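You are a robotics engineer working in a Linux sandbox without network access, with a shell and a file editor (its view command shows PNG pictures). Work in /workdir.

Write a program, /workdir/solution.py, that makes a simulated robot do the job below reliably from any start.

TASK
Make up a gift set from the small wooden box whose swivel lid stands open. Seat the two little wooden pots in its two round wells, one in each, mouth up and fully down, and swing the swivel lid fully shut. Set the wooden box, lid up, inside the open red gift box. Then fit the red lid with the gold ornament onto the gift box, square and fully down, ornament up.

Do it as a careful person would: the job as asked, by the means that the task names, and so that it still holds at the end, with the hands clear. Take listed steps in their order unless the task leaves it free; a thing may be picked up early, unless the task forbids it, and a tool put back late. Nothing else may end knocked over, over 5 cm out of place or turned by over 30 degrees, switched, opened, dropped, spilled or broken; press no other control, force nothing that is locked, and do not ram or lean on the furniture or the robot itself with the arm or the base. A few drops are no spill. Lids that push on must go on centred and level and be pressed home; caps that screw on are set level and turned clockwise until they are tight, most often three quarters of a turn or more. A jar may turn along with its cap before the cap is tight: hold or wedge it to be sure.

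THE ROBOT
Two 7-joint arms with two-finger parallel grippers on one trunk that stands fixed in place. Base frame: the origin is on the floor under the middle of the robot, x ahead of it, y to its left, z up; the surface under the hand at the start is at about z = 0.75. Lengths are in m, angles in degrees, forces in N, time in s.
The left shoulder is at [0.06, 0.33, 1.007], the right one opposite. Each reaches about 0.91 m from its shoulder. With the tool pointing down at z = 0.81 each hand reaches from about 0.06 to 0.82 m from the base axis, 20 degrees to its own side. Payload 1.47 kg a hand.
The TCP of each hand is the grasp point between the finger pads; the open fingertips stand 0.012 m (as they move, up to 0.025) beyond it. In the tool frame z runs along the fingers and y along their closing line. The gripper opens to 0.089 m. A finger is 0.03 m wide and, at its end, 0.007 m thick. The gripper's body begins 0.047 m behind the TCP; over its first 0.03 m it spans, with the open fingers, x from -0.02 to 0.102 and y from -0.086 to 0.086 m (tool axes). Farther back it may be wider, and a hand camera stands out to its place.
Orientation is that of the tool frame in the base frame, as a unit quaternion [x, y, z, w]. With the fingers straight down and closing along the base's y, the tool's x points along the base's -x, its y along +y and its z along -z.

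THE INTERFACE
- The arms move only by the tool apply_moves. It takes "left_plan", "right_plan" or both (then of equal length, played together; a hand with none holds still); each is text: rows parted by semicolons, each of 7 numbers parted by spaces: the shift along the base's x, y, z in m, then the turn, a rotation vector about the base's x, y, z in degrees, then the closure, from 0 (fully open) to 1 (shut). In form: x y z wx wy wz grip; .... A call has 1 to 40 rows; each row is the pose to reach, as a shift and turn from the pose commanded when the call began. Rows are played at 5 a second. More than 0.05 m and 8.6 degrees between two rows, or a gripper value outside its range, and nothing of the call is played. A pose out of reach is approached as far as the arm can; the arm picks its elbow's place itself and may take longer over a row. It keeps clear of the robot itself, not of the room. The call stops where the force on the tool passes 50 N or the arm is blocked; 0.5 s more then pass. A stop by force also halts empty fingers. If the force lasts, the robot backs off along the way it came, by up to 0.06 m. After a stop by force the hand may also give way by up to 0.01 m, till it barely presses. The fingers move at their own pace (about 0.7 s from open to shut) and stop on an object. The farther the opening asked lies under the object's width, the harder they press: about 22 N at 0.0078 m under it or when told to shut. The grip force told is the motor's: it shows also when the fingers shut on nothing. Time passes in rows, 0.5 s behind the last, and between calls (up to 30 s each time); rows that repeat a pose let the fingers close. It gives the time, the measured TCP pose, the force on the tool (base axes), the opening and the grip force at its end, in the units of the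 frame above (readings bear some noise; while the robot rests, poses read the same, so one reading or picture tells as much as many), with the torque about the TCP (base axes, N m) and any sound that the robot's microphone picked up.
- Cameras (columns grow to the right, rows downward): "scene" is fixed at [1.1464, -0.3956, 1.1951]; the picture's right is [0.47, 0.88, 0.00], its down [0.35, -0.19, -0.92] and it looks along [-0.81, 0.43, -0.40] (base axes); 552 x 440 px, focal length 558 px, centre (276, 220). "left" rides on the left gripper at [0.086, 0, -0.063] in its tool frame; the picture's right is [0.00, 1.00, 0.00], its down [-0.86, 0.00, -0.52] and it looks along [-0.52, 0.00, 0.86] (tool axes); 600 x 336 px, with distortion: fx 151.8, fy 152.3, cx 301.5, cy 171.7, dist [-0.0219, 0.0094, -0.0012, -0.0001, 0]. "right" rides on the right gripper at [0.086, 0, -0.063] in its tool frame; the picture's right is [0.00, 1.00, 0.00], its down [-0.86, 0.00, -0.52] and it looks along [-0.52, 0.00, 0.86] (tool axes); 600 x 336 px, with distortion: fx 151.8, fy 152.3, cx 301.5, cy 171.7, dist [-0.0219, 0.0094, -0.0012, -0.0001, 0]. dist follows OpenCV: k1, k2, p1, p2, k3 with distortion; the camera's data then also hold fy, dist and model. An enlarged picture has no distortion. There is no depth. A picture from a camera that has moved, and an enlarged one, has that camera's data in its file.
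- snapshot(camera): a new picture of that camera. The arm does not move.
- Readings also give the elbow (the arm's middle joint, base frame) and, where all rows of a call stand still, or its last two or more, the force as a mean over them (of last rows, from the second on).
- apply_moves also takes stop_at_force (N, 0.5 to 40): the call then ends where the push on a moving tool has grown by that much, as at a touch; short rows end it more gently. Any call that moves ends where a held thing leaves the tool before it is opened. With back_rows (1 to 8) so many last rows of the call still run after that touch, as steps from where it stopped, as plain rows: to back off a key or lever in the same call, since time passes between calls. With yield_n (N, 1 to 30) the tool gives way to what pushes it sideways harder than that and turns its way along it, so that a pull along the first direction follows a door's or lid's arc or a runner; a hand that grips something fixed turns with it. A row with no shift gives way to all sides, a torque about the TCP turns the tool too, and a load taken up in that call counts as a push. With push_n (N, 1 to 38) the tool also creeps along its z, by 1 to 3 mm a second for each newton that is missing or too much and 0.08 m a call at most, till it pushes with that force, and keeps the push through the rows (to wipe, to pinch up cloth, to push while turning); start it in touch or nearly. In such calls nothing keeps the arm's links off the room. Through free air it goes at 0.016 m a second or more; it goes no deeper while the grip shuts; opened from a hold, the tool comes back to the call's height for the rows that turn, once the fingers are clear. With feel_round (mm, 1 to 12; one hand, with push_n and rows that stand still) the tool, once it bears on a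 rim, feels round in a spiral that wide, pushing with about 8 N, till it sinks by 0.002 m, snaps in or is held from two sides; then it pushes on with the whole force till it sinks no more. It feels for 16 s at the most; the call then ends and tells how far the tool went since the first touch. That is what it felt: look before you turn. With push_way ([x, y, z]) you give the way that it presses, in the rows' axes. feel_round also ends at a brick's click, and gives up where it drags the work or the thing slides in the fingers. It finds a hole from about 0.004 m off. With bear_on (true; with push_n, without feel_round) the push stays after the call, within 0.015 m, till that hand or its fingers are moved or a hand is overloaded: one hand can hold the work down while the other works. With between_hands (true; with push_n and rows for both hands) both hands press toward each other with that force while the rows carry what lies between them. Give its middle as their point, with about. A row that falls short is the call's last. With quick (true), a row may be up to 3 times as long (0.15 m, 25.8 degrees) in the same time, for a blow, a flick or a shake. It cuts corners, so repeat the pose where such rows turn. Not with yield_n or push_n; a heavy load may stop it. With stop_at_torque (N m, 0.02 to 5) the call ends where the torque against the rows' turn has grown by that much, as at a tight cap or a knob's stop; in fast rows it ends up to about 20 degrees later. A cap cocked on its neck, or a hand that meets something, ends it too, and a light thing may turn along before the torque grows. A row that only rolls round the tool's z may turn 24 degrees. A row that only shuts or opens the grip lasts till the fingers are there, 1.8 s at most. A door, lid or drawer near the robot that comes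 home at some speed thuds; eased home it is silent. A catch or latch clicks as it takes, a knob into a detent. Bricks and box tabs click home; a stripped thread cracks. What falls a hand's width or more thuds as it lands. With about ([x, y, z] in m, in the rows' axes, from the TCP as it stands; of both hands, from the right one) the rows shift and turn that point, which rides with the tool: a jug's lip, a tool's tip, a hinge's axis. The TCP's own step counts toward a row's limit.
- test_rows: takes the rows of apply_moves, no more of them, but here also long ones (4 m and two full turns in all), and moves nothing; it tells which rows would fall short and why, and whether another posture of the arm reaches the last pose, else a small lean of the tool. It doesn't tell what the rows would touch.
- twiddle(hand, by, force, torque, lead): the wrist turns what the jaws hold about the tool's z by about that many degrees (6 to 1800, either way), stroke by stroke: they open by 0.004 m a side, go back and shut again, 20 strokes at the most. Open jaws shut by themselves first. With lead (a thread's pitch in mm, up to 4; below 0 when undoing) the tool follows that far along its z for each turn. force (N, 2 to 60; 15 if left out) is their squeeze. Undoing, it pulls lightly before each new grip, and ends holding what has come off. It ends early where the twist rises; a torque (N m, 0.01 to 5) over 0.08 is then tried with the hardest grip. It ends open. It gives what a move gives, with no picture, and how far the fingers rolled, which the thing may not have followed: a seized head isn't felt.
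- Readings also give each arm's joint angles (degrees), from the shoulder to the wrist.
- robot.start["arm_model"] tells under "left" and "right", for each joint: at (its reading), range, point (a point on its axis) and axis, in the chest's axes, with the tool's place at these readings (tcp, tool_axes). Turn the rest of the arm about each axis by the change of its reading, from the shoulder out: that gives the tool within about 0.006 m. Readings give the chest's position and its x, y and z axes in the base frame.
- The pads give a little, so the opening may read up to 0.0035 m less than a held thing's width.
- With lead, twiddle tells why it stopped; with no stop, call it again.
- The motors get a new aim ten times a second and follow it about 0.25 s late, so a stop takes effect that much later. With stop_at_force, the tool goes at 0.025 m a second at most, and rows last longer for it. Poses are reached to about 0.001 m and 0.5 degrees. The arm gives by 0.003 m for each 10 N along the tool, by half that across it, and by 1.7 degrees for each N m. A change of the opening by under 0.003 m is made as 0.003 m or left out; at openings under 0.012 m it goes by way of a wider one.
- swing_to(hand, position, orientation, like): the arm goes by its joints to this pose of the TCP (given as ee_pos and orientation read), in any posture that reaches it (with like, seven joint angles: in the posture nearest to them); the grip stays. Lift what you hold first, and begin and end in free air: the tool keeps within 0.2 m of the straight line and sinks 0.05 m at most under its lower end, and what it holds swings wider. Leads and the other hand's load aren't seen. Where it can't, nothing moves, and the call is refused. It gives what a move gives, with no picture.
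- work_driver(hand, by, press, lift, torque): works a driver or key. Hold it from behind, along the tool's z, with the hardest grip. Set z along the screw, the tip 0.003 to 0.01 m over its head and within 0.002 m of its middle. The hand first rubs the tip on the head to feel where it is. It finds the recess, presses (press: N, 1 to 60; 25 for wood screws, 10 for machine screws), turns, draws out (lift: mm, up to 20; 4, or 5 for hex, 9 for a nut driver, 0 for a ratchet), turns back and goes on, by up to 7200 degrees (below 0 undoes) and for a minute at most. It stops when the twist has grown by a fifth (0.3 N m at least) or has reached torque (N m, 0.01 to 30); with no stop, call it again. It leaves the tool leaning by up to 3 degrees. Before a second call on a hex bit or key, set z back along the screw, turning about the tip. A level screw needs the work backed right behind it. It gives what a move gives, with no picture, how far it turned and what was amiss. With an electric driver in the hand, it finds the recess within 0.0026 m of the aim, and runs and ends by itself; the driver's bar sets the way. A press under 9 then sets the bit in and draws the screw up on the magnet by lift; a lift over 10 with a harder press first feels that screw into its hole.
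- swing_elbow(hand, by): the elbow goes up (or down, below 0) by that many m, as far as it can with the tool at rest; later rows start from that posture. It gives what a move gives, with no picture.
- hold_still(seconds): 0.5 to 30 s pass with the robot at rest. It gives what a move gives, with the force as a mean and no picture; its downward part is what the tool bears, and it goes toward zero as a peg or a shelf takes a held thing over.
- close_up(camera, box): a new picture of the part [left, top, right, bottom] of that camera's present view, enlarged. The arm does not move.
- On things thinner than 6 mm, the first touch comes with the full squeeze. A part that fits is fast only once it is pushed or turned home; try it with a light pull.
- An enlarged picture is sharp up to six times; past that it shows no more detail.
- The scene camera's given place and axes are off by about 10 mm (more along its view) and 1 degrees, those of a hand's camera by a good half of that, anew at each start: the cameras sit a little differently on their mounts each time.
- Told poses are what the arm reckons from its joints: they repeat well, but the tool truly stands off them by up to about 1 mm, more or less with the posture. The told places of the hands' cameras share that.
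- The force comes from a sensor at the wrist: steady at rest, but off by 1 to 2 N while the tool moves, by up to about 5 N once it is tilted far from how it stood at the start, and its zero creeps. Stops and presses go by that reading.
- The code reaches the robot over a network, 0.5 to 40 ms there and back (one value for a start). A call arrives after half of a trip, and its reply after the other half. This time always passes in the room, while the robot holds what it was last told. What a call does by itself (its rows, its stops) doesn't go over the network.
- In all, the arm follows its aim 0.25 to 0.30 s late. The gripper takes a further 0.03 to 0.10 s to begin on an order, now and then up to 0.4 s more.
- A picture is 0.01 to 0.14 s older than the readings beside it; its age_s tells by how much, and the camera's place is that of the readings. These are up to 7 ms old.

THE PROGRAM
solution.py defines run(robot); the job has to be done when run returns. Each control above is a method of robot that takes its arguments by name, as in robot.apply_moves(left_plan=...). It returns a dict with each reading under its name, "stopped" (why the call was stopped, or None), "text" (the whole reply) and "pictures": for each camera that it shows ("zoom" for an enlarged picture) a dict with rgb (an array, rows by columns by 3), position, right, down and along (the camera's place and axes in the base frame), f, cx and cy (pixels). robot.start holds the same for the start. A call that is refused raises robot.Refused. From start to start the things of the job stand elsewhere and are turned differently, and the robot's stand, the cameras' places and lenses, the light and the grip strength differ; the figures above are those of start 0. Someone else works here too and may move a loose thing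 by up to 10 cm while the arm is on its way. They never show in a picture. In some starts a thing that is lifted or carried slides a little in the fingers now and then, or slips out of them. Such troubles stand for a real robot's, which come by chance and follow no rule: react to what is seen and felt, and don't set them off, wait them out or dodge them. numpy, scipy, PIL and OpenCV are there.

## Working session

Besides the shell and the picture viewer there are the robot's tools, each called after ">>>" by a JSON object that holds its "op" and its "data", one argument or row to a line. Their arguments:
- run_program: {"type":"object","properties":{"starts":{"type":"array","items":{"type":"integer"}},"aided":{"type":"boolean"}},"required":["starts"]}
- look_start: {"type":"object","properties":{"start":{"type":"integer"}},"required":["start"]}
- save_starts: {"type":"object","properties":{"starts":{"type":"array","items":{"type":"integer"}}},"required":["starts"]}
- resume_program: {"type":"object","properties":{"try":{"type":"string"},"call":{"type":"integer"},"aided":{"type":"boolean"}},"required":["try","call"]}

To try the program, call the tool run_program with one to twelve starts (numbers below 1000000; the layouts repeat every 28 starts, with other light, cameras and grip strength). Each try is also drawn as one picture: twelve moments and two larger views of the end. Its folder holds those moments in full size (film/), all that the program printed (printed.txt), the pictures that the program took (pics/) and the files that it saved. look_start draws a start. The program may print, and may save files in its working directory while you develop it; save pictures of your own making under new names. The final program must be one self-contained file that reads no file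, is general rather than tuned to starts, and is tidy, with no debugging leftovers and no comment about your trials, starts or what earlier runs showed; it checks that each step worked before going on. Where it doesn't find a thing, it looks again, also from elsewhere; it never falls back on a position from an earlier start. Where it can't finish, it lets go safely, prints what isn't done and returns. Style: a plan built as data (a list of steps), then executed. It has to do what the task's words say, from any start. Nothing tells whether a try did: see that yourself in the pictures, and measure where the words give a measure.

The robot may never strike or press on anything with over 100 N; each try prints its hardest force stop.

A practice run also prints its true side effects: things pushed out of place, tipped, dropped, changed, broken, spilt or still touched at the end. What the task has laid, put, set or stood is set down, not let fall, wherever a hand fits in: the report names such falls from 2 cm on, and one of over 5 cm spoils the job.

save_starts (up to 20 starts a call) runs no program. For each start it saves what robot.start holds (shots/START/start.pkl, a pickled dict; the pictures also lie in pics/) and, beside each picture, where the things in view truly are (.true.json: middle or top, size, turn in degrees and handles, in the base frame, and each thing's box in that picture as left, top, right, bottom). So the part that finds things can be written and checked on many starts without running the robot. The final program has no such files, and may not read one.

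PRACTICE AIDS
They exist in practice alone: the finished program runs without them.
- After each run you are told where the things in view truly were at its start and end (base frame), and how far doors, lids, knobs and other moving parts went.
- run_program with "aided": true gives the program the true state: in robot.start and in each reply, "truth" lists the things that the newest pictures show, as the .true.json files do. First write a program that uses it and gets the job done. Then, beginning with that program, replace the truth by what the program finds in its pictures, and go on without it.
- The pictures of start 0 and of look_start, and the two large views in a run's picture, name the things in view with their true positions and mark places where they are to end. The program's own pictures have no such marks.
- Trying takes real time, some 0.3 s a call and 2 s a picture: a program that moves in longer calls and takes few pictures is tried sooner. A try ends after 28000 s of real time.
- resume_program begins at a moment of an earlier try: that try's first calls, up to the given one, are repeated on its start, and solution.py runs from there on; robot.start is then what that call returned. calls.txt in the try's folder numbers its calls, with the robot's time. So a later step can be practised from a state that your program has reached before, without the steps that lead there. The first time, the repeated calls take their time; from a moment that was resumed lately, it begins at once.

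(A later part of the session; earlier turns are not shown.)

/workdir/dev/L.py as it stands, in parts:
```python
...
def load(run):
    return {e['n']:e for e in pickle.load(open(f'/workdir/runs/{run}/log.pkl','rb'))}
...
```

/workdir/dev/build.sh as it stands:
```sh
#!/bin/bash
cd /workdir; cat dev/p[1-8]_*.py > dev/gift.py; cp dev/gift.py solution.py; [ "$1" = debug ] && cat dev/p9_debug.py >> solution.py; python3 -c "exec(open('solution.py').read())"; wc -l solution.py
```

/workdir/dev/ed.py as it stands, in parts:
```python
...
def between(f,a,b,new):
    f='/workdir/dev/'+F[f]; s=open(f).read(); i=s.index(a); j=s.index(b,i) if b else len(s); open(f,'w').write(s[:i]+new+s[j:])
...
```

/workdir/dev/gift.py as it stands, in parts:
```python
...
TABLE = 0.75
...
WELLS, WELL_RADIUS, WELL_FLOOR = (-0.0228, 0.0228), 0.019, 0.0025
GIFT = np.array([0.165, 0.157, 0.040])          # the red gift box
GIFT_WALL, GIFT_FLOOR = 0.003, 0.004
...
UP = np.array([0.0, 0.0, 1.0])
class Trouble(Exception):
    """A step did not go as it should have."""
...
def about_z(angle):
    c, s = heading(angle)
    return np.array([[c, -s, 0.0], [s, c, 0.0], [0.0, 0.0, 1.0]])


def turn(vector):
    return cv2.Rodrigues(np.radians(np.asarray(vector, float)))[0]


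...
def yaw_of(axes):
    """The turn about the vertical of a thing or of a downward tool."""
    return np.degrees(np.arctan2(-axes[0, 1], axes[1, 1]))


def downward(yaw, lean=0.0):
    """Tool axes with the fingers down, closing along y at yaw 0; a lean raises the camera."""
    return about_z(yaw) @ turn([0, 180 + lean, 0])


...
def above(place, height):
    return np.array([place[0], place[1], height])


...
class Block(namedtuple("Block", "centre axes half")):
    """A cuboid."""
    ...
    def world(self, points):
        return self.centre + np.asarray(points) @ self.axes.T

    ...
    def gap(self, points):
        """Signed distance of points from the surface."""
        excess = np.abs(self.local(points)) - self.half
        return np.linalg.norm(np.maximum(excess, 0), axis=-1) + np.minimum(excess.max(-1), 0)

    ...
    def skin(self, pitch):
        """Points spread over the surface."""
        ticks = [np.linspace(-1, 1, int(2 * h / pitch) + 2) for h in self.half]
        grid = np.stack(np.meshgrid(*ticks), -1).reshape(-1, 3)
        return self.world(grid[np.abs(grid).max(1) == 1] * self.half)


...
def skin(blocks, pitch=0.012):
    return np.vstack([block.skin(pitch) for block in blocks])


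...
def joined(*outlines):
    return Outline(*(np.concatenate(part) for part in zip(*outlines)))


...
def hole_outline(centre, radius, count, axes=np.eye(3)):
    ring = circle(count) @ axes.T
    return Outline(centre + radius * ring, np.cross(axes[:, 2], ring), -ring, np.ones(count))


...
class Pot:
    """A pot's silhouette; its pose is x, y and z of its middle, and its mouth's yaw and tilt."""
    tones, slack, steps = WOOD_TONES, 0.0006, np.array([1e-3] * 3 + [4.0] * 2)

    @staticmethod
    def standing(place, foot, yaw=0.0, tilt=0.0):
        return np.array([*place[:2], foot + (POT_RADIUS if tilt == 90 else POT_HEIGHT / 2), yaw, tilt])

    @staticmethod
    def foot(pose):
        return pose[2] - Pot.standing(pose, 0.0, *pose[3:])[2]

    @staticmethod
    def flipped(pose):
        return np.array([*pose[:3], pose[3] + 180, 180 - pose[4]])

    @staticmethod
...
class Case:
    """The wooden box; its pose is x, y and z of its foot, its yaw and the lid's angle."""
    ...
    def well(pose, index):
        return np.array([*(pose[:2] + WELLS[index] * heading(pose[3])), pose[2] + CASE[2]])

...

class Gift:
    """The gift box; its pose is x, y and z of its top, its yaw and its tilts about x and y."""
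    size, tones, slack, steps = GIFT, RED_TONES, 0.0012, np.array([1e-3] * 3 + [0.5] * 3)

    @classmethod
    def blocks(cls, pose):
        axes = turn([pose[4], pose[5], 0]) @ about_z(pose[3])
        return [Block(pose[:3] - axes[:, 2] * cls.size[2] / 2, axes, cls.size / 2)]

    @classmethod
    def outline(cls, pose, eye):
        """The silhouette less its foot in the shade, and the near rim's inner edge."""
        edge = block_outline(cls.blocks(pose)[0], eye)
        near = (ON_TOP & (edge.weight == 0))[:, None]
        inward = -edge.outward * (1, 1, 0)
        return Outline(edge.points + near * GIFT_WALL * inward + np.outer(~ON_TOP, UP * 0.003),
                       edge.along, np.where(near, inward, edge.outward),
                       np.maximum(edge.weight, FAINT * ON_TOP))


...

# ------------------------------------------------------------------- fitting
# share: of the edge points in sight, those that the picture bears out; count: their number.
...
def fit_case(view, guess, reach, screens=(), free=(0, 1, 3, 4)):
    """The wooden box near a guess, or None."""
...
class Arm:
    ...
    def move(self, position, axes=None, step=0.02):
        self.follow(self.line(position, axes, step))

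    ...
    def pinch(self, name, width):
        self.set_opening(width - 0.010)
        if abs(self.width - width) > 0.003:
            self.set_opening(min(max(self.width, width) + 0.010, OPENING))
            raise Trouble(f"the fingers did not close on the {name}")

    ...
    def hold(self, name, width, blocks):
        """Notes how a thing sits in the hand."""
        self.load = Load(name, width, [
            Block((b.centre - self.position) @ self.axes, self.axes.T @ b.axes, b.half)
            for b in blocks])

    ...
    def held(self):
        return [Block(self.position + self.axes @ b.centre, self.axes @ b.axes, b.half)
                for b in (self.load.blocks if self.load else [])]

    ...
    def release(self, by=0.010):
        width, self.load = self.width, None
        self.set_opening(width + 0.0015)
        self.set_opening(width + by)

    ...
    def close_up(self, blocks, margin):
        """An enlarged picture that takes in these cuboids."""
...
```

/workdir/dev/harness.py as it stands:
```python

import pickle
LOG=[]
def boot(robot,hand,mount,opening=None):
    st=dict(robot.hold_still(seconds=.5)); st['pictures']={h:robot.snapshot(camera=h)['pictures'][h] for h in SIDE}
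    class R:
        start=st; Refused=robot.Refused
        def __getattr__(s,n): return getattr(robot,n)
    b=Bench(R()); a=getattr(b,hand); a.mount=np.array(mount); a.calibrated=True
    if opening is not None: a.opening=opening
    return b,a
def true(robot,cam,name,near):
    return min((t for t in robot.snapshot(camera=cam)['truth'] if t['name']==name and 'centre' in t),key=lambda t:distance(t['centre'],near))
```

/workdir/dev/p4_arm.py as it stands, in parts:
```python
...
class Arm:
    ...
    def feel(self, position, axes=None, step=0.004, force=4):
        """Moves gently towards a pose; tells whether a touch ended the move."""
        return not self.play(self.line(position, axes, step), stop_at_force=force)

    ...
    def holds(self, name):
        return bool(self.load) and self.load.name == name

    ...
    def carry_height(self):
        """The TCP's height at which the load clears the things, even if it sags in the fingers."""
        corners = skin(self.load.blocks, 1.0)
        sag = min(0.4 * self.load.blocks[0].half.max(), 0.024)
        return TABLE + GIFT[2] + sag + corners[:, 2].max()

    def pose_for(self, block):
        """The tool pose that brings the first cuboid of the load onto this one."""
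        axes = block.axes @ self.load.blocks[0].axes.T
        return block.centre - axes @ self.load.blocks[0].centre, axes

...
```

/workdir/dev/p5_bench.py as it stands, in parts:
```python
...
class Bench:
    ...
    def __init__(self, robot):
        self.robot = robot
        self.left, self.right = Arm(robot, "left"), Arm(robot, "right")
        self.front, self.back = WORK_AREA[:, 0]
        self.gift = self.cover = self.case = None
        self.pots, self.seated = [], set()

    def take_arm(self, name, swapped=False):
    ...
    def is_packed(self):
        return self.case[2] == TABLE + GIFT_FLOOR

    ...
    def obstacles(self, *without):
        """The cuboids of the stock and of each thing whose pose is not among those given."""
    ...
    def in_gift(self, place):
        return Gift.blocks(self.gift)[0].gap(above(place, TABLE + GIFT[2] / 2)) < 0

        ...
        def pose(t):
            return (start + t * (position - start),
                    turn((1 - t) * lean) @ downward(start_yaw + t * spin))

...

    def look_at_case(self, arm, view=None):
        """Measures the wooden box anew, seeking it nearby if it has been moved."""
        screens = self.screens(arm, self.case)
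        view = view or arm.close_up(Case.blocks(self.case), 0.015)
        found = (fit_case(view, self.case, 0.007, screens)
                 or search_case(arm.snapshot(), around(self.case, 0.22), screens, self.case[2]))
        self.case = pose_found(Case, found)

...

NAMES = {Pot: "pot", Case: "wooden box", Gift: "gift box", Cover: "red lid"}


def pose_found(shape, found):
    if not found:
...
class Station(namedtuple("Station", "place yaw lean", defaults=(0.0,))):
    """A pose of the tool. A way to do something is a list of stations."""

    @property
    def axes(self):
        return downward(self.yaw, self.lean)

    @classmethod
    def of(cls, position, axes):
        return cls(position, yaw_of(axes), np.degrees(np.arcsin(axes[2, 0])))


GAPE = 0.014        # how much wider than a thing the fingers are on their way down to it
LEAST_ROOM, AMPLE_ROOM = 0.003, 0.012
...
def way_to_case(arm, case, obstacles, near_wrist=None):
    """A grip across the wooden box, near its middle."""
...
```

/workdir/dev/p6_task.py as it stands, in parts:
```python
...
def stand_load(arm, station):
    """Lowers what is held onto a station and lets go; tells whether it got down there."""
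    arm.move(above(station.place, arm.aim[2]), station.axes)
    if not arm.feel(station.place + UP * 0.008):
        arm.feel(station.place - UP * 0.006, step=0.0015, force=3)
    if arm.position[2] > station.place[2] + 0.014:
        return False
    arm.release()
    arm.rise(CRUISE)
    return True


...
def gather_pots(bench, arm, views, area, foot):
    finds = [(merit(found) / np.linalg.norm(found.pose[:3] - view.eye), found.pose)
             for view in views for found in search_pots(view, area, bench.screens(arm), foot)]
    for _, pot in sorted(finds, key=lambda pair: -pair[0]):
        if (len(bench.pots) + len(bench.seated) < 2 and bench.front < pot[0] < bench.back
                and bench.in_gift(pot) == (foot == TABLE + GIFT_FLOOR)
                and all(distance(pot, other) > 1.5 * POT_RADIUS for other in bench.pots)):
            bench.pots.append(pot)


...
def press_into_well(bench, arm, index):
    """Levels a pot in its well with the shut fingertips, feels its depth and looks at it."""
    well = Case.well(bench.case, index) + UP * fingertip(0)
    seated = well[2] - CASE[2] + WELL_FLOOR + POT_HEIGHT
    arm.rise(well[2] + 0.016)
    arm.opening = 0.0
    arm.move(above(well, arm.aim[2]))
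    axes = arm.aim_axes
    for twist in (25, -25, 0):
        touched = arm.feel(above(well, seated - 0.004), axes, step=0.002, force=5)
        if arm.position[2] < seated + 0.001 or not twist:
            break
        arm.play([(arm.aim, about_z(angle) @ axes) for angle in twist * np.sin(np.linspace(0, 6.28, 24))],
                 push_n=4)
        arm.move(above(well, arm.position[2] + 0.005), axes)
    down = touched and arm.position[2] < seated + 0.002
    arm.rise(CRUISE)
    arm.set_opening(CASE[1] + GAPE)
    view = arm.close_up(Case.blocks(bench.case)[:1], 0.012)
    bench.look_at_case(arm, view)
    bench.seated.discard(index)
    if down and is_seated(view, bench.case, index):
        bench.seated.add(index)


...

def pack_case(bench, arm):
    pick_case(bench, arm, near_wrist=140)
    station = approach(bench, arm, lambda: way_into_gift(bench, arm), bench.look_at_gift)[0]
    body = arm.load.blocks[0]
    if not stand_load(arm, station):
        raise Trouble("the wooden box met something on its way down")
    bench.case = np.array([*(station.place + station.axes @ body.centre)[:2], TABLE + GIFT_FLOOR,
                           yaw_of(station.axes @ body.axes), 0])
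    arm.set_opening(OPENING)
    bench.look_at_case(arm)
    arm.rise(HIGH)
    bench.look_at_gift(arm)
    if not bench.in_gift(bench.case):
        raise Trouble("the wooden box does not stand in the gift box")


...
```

View /workdir/dev/m.png

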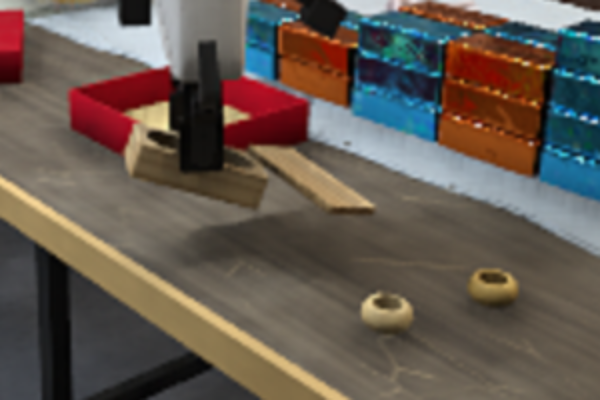

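```bash
cd /workdir; grep -n "pack_case\|calibrate$" runs/025_start28/trace.txt | cut -c1-110 | sed -n '6,9p'; grep "fit Gift.*\] \[.*\] .* d \[.*\] \[" runs/025_start2[89]/trace.txt | grep " 1.00 \| 0.9. " | sed 's/.*\] \[/[/'
cat > /tmp/e.py <<'E'
import sys; sys.path.insert(0,'dev'); from ed import *
sub(2,'''    @staticmethod
    def outline(pose, eye):
        body, lid = Case.blocks(pose)
        wells = joined(*(hole_outline(Case.well(pose, i), WELL_RADIUS, 40) for i in (0, 1)))
''','''    @classmethod
    def outline(cls, pose, eye):
        body, lid = cls.blocks(pose)
        wells = joined(*(hole_outline(body.world((x, 0, body.half[2])), WELL_RADIUS, 40, body.axes)
                         for x in WELLS))
''')
sub(2,'''class Gift:
''','''class PitchedCase(BoxedCase):
    """The wooden box with one end lower than the other; its pose ends with that angle."""
    steps = np.append(Case.steps, 1.0)

    @staticmethod
    def pose_of(body, lid_angle):
        return np.array([*body.world(-UP * body.half), yaw_of(body.axes), lid_angle,
                         np.degrees(np.arcsin(-body.axes[2, 0]))])

    @staticmethod
    def blocks(pose):
        pitch = turn(pose[5] * about_z(pose[3])[:, 1])
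        return [Block(pose[:3] + pitch @ (b.centre - pose[:3]), pitch @ b.axes, b.half)
                for b in Case.blocks(pose)]


class Gift:
''')
sub(6,'''        touched = arm.feel(above(well, seated - 0.004), axes, step=0.002, force=5)
''','''        arm.feel(above(well, seated - 0.006), axes, step=0.002, force=5)
''')
sub(6,'down = touched and arm.position[2] < seated + 0.002','down = -0.004 < arm.position[2] - seated < 0.0025')
sub(6,'''                and bench.in_gift(pot) ==''','''                and Case.blocks(bench.case)[0].gap(pot[:3]) > 0
                and bench.in_gift(pot) ==''')
E
python3 /tmp/e.py; dev/build.sh
```

```text
118:77 122.0 pack_case>pick_case>pick_up>move [0.5708, -0.2323, 0.8418] yaw -117.3 w 0.0479 j3/7 -6.2 -53.9
119:78 124.5 pack_case>approach>travel [0.6212, -0.0156, 0.842] yaw -90.0 w 0.0479 j3/7 1.7 -60.2
120:79 close_up pack_case>approach>look_at_gift>look_at_red>close_up
129:80 125.4 pack_case>stand_load>move [0.6204, -0.0181, 0.8418] yaw -90.2 w 0.0479 j3/7 1.7 -60.3
[ 0.005   0.0028 -0.0046  0.053   0.8874 -0.7474]
[-0.0044  0.005  -0.0039  0.089   0.3515  0.3286]
[ 0.0028 -0.0056  0.0017 -0.0772 -0.4492 -0.7073]
[-0.002  -0.0032  0.0148 -0.0618  0.3549 -0.3671]
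1691 solution.py
```

```bash
cd /workdir; cat dev/gift.py dev/harness.py > solution.py; cat >> solution.py <<'E'
def run(robot):
    holding=robot.start['right_width']<.055
    b,a=boot(robot,'right',[0.0028,-0.0056,0.0017,-0.0772,-0.4492,-0.7073] if holding else [0.005,0.0028,-0.0046,0.053,0.8874,-0.7474],.038 if holding else .062)
    def shot(tag,lid):
        v=a.close_up(a.held(),.02); t=true(robot,'right','filled wooden box',a.position); print(tag,t['centre'],t['tilt'],a.position)
        LOG.append(dict(n=len(LOG),pic=v.picture,mount=a.mount,cal=True,pos=a.position,axes=a.axes,width=a.width,held=[tuple(x) for x in a.held()],truth=[t],lid=lid))
    if holding:
        a.hold('c',.048,Case.blocks(np.array([*a.position[:2],a.position[2]-.0314,179.3,120.3]))); shot('open',120.3)
        a.feel(above(a.aim,.78),force=12); shot('pressed',120.3)
    else:
        t=true(robot,'right','filled wooden box',a.position); p0,ax0=a.aim,a.aim_axes; yaw=a.yaw
        a.hold('c',.048,Case.blocks(np.array([*t['centre'][:2],TABLE,t['yaw'],0]))); L=a.load; a.load=None
        for lean,dx,dz in((0,0,0),(8,.005,.004),(-8,-.005,.008),(18,-.006,.008),(-18,.006,.004),(27,0,.006)):
            p=p0+ax0@(dx,0,.023-dz)-downward(yaw,lean)@(0,0,.023)
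            a.move(p,downward(yaw,lean),step=.005); a.pinch('c',.048); a.load=L
            a.move(p+UP*.07); a.move(p0+UP*.07,ax0)
            if lean>0: a.move(np.array([.62,-.02,a.aim[2]]))
            shot(lean,0)
            a.move(p0+UP*.07,ax0); a.move(p+UP*.07,downward(yaw,lean)); a.feel(p); a.release(.014)
    pickle.dump(LOG,open('log.pkl','wb'))
E
```

```text
(no output)
```

>>> {"op": "resume_program", "data": {
  "try": "025_start29",
  "call": 31,
  "aided": true
}}

```text
start 29: the program ran to its end; ended at 57 s after 9 calls; force stops 0; side effects: ready box is still touched; picture: runs/026_start29/film.png
truly, at the start (base frame, m): wooden pot middle [0.512, -0.313, 0.758], turned -160.0 degrees; pin end well top [0.49, -0.234, 0.752], turned 149.0 degrees; wooden pot middle [0.592, -0.335, 0.758], turned -48.0 degrees; free end well top [0.451, -0.21, 0.752], turned 149.0 degrees; swivel lid middle [0.537, -0.274, 0.78], turned to 120.0 degrees (shut 0.0, open 135.0); filled wooden box middle [0.47, -0.222, 0.763], turned 149.0 degrees; red gift box top [0.62, 0.03, 0.753], turned 90.0 degrees; red gift box lid middle [0.547, 0.37, 0.777], turned -122.0 degrees; red gift box middle [0.62, 0.03, 0.77], turned 90.0 degrees
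truly, at the end (base frame, m): wooden pot middle [0.511, -0.313, 0.758], turned -161.0 degrees; pin end well top [0.516, -0.222, 0.752], turned 179.0 degrees; wooden pot middle [0.592, -0.335, 0.758], turned -48.0 degrees; free end well top [0.47, -0.222, 0.753], turned 179.0 degrees; swivel lid middle [0.576, -0.234, 0.779], turned to 119.2 degrees (shut 0.0, open 135.0); filled wooden box middle [0.493, -0.222, 0.764], turned 179.0 degrees; red gift box top [0.62, 0.03, 0.753], turned 90.0 degrees; red gift box lid middle [0.547, 0.37, 0.777], turned -122.0 degrees; red gift box middle [0.62, 0.03, 0.77], turned 90.0 degrees; wrapped parcel middle [0.807, -0.183, 0.767], turned 92.0 degrees; wrapped parcel middle [0.809, -0.183, 0.801], turned 91.0 degrees; wrapped parcel middle [0.81, -0.184, 0.834], turned 92.0 degrees; wrapped parcel middle [0.811, -0.288, 0.767], turned 93.0 degrees; wrapped parcel middle [0.813, -0.288, 0.801], turned 92.0 degrees; wrapped parcel middle [0.815, -0.288, 0.834], turned 93.0 degrees; wrapped parcel middle [0.816, -0.287, 0.868], turned 93.0 degrees
truly, parts that move: swivel lid turns from 0 (shut) to 135 (open) degrees: 120 at the start, 119.2 to 120.2 on the way, 119.2 at the end; swivel lid turns from 0 (shut) to 135 (open) degrees: 120 at the start, 120 to 120 on the way, 120 at the end; swivel lid turns from 0 (shut) to 135 (open) degrees: 0 at the start, 0 to 0 on the way, 0 at the end
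open [0.49, -0.223, 0.81] 21 [ 0.4901 -0.2223  0.8411]
pressed [0.493, -0.222, 0.764] 1 [ 0.491  -0.2221  0.7916]
```

>>> {"op": "resume_program", "data": {
  "try": "025_start28",
  "call": 75,
  "aided": true
}}

```text
start 28: the program crashed; ended at 172 s after 44 calls; force stops 0; side effects: filled wooden box was let fall 5 cm into its place; picture: runs/027_start28/film.png
truly, at the start (base frame, m): wooden pot middle [0.471, -0.08, 0.758], turned 67.0 degrees; pin end well top [0.557, -0.254, 0.752], turned 66.0 degrees; wooden pot middle [0.593, -0.143, 0.758], turned 8.0 degrees; free end well top [0.575, -0.212, 0.752], turned 66.0 degrees; swivel lid middle [0.523, -0.306, 0.78], turned to 120.0 degrees (shut 0.0, open 135.0); filled wooden box middle [0.566, -0.233, 0.763], turned 66.0 degrees; red gift box top [0.62, -0.02, 0.753], turned 90.0 degrees; red gift box lid middle [0.651, 0.239, 0.777], turned 45.0 degrees; wrapped parcel middle [0.816, -0.337, 0.868], turned 93.0 degrees; red gift box middle [0.62, -0.02, 0.77], turned 90.0 degrees; wrapped parcel middle [0.815, -0.338, 0.834], turned 93.0 degrees; wrapped parcel middle [0.81, -0.234, 0.834], turned 92.0 degrees; wrapped parcel middle [0.813, -0.338, 0.801], turned 92.0 degrees; wrapped parcel middle [0.809, -0.233, 0.801], turned 91.0 degrees; wrapped parcel middle [0.811, -0.338, 0.767], turned 93.0 degrees; wrapped parcel middle [0.806, -0.131, 0.834], turned 92.0 degrees
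truly, at the end (base frame, m): pin end well top [0.557, -0.263, 0.752], turned 70.0 degrees; free end well top [0.573, -0.22, 0.752], turned 70.0 degrees; swivel lid middle [0.564, -0.242, 0.78], turned to 1.6 degrees (shut 0.0, open 135.0); filled wooden box middle [0.565, -0.242, 0.763], turned 70.0 degrees; red gift box top [0.62, -0.02, 0.753], turned 90.0 degrees; red gift box lid middle [0.651, 0.239, 0.777], turned 45.0 degrees; wrapped parcel middle [0.81, -0.234, 0.834], turned 92.0 degrees; red gift box middle [0.62, -0.02, 0.77], turned 90.0 degrees; wrapped parcel middle [0.809, -0.233, 0.801], turned 91.0 degrees; wrapped parcel middle [0.807, -0.233, 0.767], turned 92.0 degrees; wrapped parcel middle [0.806, -0.131, 0.834], turned 92.0 degrees; wrapped parcel middle [0.815, -0.338, 0.834], turned 93.0 degrees; wrapped parcel middle [0.816, -0.337, 0.868], turned 93.0 degrees; wrapped parcel middle [0.813, -0.338, 0.801], turned 92.0 degrees; wrapped parcel middle [0.806, -0.13, 0.801], turned 92.0 degrees; wrapped parcel middle [0.811, -0.338, 0.767], turned 93.0 degrees
truly, parts that move: swivel lid turns from 0 (shut) to 135 (open) degrees: 120 at the start, -0 to 120 on the way, 1.6 at the end
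0 [0.569, -0.233, 0.833] 1 [ 0.5709 -0.2315  0.8516]
8 [0.616, -0.027, 0.829] 8 [ 0.6198 -0.0198  0.8524]
-8 [0.572, -0.228, 0.826] 8 [ 0.571  -0.2317  0.8527]
Traceback (most recent call last):
  File "solution.py", line 1720, in run
    a.move(p+UP*.07); a.move(p0+UP*.07,ax0)
    ~~~~~~^^^^^^^^^^
  File "solution.py", line 753, in move
    self.follow(self.line(position, axes, step))
    ~~~~~~~~~~~^^^^^^^^^^^^^^^^^^^^^^^^^^^^^^^^^
  File "solution.py", line 749, in follow
    if not self.play(poses):
           ~~~~~~~~~^^^^^^^
  File "solution.py", line 727, in play
    self.check_load(settle=bool(reply["stopped"]))
    ~~~~~~~~~~~~~~~^^^^^^^^^^^^^^^^^^^^^^^^^^^^^^^
  File "solution.py", line 739, in check_load
    raise Trouble(f"the {name} slipped out of the fingers")
<run_path>.Trouble: the c slipped out of the fingers
```

```bash
cd /workdir; grep -l "topple\|upend" runs/02[2-5]*/trace.txt; grep -A9 "left the tool" runs/025_start25/trace.txt runs/024_start10/trace.txt | grep "left the tool\|T wooden pot" | cut -c14-140
cat > /tmp/e.py <<'E'
import sys; sys.path.insert(0,'dev'); from ed import *
between(2,'class PitchedCase','class Gift:','')
sub(2,'''    @classmethod
    def outline(cls, pose, eye):
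        body, lid = cls.blocks(pose)
        wells = joined(*(hole_outline(body.world((x, 0, body.half[2])), WELL_RADIUS, 40, body.axes)
                         for x in WELLS))
''','''    @staticmethod
    def outline(pose, eye):
        body, lid = Case.blocks(pose)
        wells = joined(*(hole_outline(Case.well(pose, i), WELL_RADIUS, 40) for i in (0, 1)))
''')
between(4,'        corners = skin(self.load.blocks, 1.0)\n        sag','    def pose_for','''        sag = 0.007 if self.holds(NAMES[Pot]) else 0.024
        return TABLE + GIFT[2] + sag + skin(self.load.blocks, 1.0)[:, 2].max()

''')
sub(5,'''NAMES = {Pot: "pot", Case: "wooden box", Gift: "gift box", Cover: "red lid"}


''','')
sub(2,'''# ------------------------------------------------------------------- fitting''','''NAMES = {Pot: "pot", Case: "wooden box", Gift: "gift box", Cover: "red lid"}


# ------------------------------------------------------------------- fitting''')
sub(6,'''    if arm.position[2] > station.place[2] + 0.014:
''','''    if 0.003 < arm.position[2] - station.place[2] < 0.034:
        # What has tipped in the fingers comes level as it is pressed on.
        arm.feel(station.place - UP * 0.003, step=0.002, force=9)
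    if arm.position[2] > station.place[2] + 0.016:
''')
sub(5,'''    def look_at_case(self, arm, view=None):''','''    def look_at_case(self, arm, view=None, free=(0, 1, 3, 4)):''')
sub(5,'fit_case(view, self.case, 0.007, screens)','fit_case(view, self.case, 0.007, screens, free)')
sub(6,'    bench.look_at_case(arm, view)\n','    bench.look_at_case(arm, view, free=(0, 1, 3))\n')
sub(5,'''        self.pots, self.seated = [], set()
''','''        self.pots, self.seated, self.case_set_down = [], set(), False
''')
sub(5,'return self.case[2] == TABLE + GIFT_FLOOR','return self.case_set_down and self.case[2] == TABLE + GIFT_FLOOR')
sub(6,'''def pack_case(bench, arm):
''','''def pack_case(bench, arm):
    # A wooden box that has dropped in is set down afresh, wherever the fingers fit round it.
    bench.case_set_down = (bench.in_gift(bench.case)
                           and not way_to_case(arm, bench.case, bench.obstacles(bench.case)))
    if bench.case_set_down:
        return
''')
sub(6,'''        raise Trouble("the wooden box met something on its way down")
''','''        raise Trouble("the wooden box met something on its way down")
    bench.case_set_down = True
''')
E
python3 /tmp/e.py; dev/build.sh debug; sed -n '150,206p' dev/mock.py
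```

```text
t25/trace.txt:48 79.5 seat_pot>pick_pot>pick_up>move [0.5832, -0.3938, 0.8246] yaw -70.2 w 0.0232 j3/7 -17.6 -123.0 stopped in 
t25/trace.txt-      T wooden pot (0.582, -0.39, 0.758) -146.0 0 None rel 
t25/trace.txt:79 138.3 seat_pot>approach>travel [0.5803, -0.3797, 0.8253] yaw -69.1 w 0.0232 j3/7 12.3 -111.9 stopped in row 1 
t25/trace.txt-      T wooden pot (0.571, -0.365, 0.758) -73.0 0 None rel 
t10/trace.txt:31 52.6 seat_pot>approach>travel [0.608, -0.2712, 0.8258] yaw -130.3 w 0.0232 j3/7 -10.3 -47.8 stopped in row 5 (
t10/trace.txt-      T wooden pot (0.576, -0.325, 0.758) 90.0 0 None rel 
t10/trace.txt:81 135.5 seat_pot>pick_pot>pick_up>move [0.5752, -0.3257, 0.8256] yaw -129.8 w 0.0232 j3/7 -9.9 -52.6 stopped in 
t10/trace.txt-      T wooden pot (0.576, -0.325, 0.758) 98.0 0 None rel 
1723 solution.py
        def box(b,col,hole=False):
            i=near(b.centre,np.linalg.norm(b.half)); o=b.local(e); d=D[i]@b.axes+1e-12; a,c=(-b.half-o)/d,(b.half-o)/d; lo=np.minimum(a,c); en=lo.max(1)
            ok=(en<np.maximum(a,c).min(1))&(en>0)&(en<t[i]); i,en,top=i[ok],en[ok],lo[ok].argmax(1)==2
            t[i]=en; C[i]=np.array(col)*np.where(top,1,.8)[:,None]
            for w in(0,1) if hole else ():
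                c=Case.well(s.case,w)[:2]; j=i[top&(np.linalg.norm(e[:2]+en[:,None]*D[i,:2]-c,axis=1)<.019)]; C[j]=(95,75,45)
                d=D[j,:2]; q=e[:2]-c; aa=(d*d).sum(1); bb=d@q; t[j]=(-bb+np.sqrt(np.abs(bb*bb-aa*(q@q-.019**2))))/aa
        T=s.things(); box(T['case'][0],(200,170,125),True); box(T['case'][1],(210,180,135)); box(T['stock'][0],(10,110,170))
        for b in T['gift']+T['cover'][:1]: box(b,(150,15,30))
        box(T['cover'][1],(190,160,60)); box(Block(above(s.gift,.752),about_z(s.gift[3]),np.array([.08,.076,.002])),(230,215,170))
        for b in hand_blocks(H['p'],H['R'],H['w'])[:4]: box(b,(25,25,25))
        for p in s.pots:
            i=near(p[:3],.018); ax=Pot.axes(p); o=(e-p[:3])@ax; d=D[i]@ax; k=np.full(len(i),np.linalg.norm(o)-.018)
            for _ in range(30):
                q=o+k[:,None]*d; r=np.hypot(q[:,0],q[:,1]); sd=np.hypot(np.maximum(r-.0089,0),q[:,2]*.0077/.0085)-.0077; k+=sd
            ok=(sd<1e-4)&(k<t[i]); t[i[ok]]=k[ok]; C[i[ok]]=np.where(((r<POT_MOUTH)&(q[:,2]>0))[ok,None],(110,90,50),(220,195,135))
        im=cv2.GaussianBlur(C.reshape(Ht,W,3).astype(np.uint8),(0,0),.7); s.last=im
        return dict(rgb=im,position=pos,right=A[:,0],down=A[:,1],along=A[:,2],f=f,fy=fy,cx=cx,cy=cy)
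    def snapshot(s,camera):
        c=s.start['pictures'][camera]; return {'pictures':{camera:s.render(camera,c['f'],c['fy'],c['cx'],c['cy'],600,336)}}
    def close_up(s,camera,box):
        c=s.start['pictures'][camera]; k=min(600/(box[2]-box[0]),336/(box[3]-box[1]))
        return {'pictures':{'zoom':s.render(camera,c['f']*k,c['fy']*k,(c['cx']-box[0])*k,(c['cy']-box[1])*k,int((box[2]-box[0])*k),int((box[3]-box[1])*k))}}
    def ok(s):
        return (len(s.inside('case'))==2 and all(p[4]==0 for p in s.pots) and s.case[4]<2 and abs(s.case[2]-.754)<1e-3 and s.cover[2]<.795 and distance(s.cover,s.gift)<.004)
def events(n,kind):
    r=np.random.default_rng(n+999); K=[0,1,'case','gift','cover']; E={}
    for k in kind.split('+'):
        if k=='move': E['move',K[r.integers(5)]]=r.choice([.9,.86,.835])
        if k.startswith('move:'): E['move',k[5:] if k[5:] in K else int(k[5:])]=r.choice([.89,.86,.835])
        if k=='slip': E['slip',[0,1,'case','cover'][r.integers(4)]]=(r.uniform(.04,.15),0)
        if k in('side','flip'): E['slip',int(r.integers(2))]=(r.uniform(.04,.1),90 if k=='side' else 180)
        if k.startswith('ingift'): d=r.uniform(-.058,.058,2); E['slip',0]=(.06,int(k[6:] or 0),lambda s:s.gift[:2]+d)
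        if k.startswith('onlid'): E['slip',0]=(.06,int(k[5:] or 0),lambda s:Case.blocks(s.case)[1].centre)
        if k=='inwell': E['slip',0]=(.06,90,lambda s:max((Case.well(s.case,i) for i in(0,1)),key=lambda w:distance(w,s.pots[1])))
        if k=='caseingift': E['slip','case']=(.2,0,lambda s:s.gift)
        if k=='coveronrim': E['slip','cover']=(.1,0,lambda s:s.gift+.01)
    return E
def one(a,verbose=False):
    n,kind=a
    try: m=Mock(n,events(n,kind),verbose)
    except IndexError: return f'{n} (no layout)'
    if len(m.pots)<2: return f'{n} (no layout)'
    o=io.StringIO()
    try:
        with contextlib.redirect_stdout(sys.stdout if verbose else o): G.run(m)
    except Exception: o.write('CRASH '+' '.join(traceback.format_exc().split('\n')[-7:]))
    msg=[l.split(': ')[-1] if not l.startswith(('CRASH','Not')) else l[:40 if l[0]=='N' else 900] for l in o.getvalue().split('\n') if l and not l.startswith('The gift')]
    bad=[x for x in m.notes if x.split()[1].isupper() or 'reach' in x]
    if verbose: cv2.imwrite('/workdir/dev/m.png',m.last[...,::-1]); print(np.round(m.case,3),np.round(m.gift,3),np.round(m.cover,3),np.round(m.pots,3),m.front)
    return f"{n} ok" if m.ok() and not bad and (kind!='none' or not msg) else f"\n{n} {'ok' if m.ok() else 'FAIL'} {m.notes[:4]} {list(dict.fromkeys(msg))}\n"
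if __name__=='__main__':
    kind=sys.argv[1]; N=range(int(sys.argv[2]),int(sys.argv[3])) if len(sys.argv)>3 else None
    if N is None: print(one((int(sys.argv[2]),kind),True))
    else:
        from multiprocessing import Pool
        R=Pool().map(one,[(n,kind) for n in N],1); print(kind,sum(r.endswith(' ok') for r in R),'clean of',len(R),''.join(r for r in R if not r.endswith(' ok')).replace('\n\n','\n'))
```

```bash
cd /workdir; for k in caseingift side flip; do timeout 180 python3 dev/mock.py $k 0 4 2>&1 | cut -c1-330; done
```

```text
side 3 clean of 4 
0 ok ['30 slipped 0', '61 toppled', '61 HIT 0', '107 toppled'] ['the pot slipped out of the fingers', 'the fingers did not close on the pot', 'the right hand cannot get there', 'the left hand cannot get there']

flip 4 clean of 4 
```

```bash
cd /workdir; mkdir -p /tmp/mk; cp dev/*.py dev/*.pkl /tmp/mk/; head -8 dev/mock.py; (for k in caseingift coveronrim ingift onlid slip; do timeout 1500 python3 dev/mock.py $k 0 6 2>&1 | cut -c1-330; done > /tmp/mock.out 2>&1 &) ; sleep 1
```

```text
"""Kinematic stand-in for the robot: checks the program's logic and planning only."""
import sys,pickle,json,glob,io,contextlib,traceback,os
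os.environ['OMP_NUM_THREADS']='1'; os.environ['OPENBLAS_NUM_THREADS']='1'
sys.path.insert(0,'/workdir/dev')
import gift as G
from gift import *
cv2.setNumThreads(1)
def layout(n):
```

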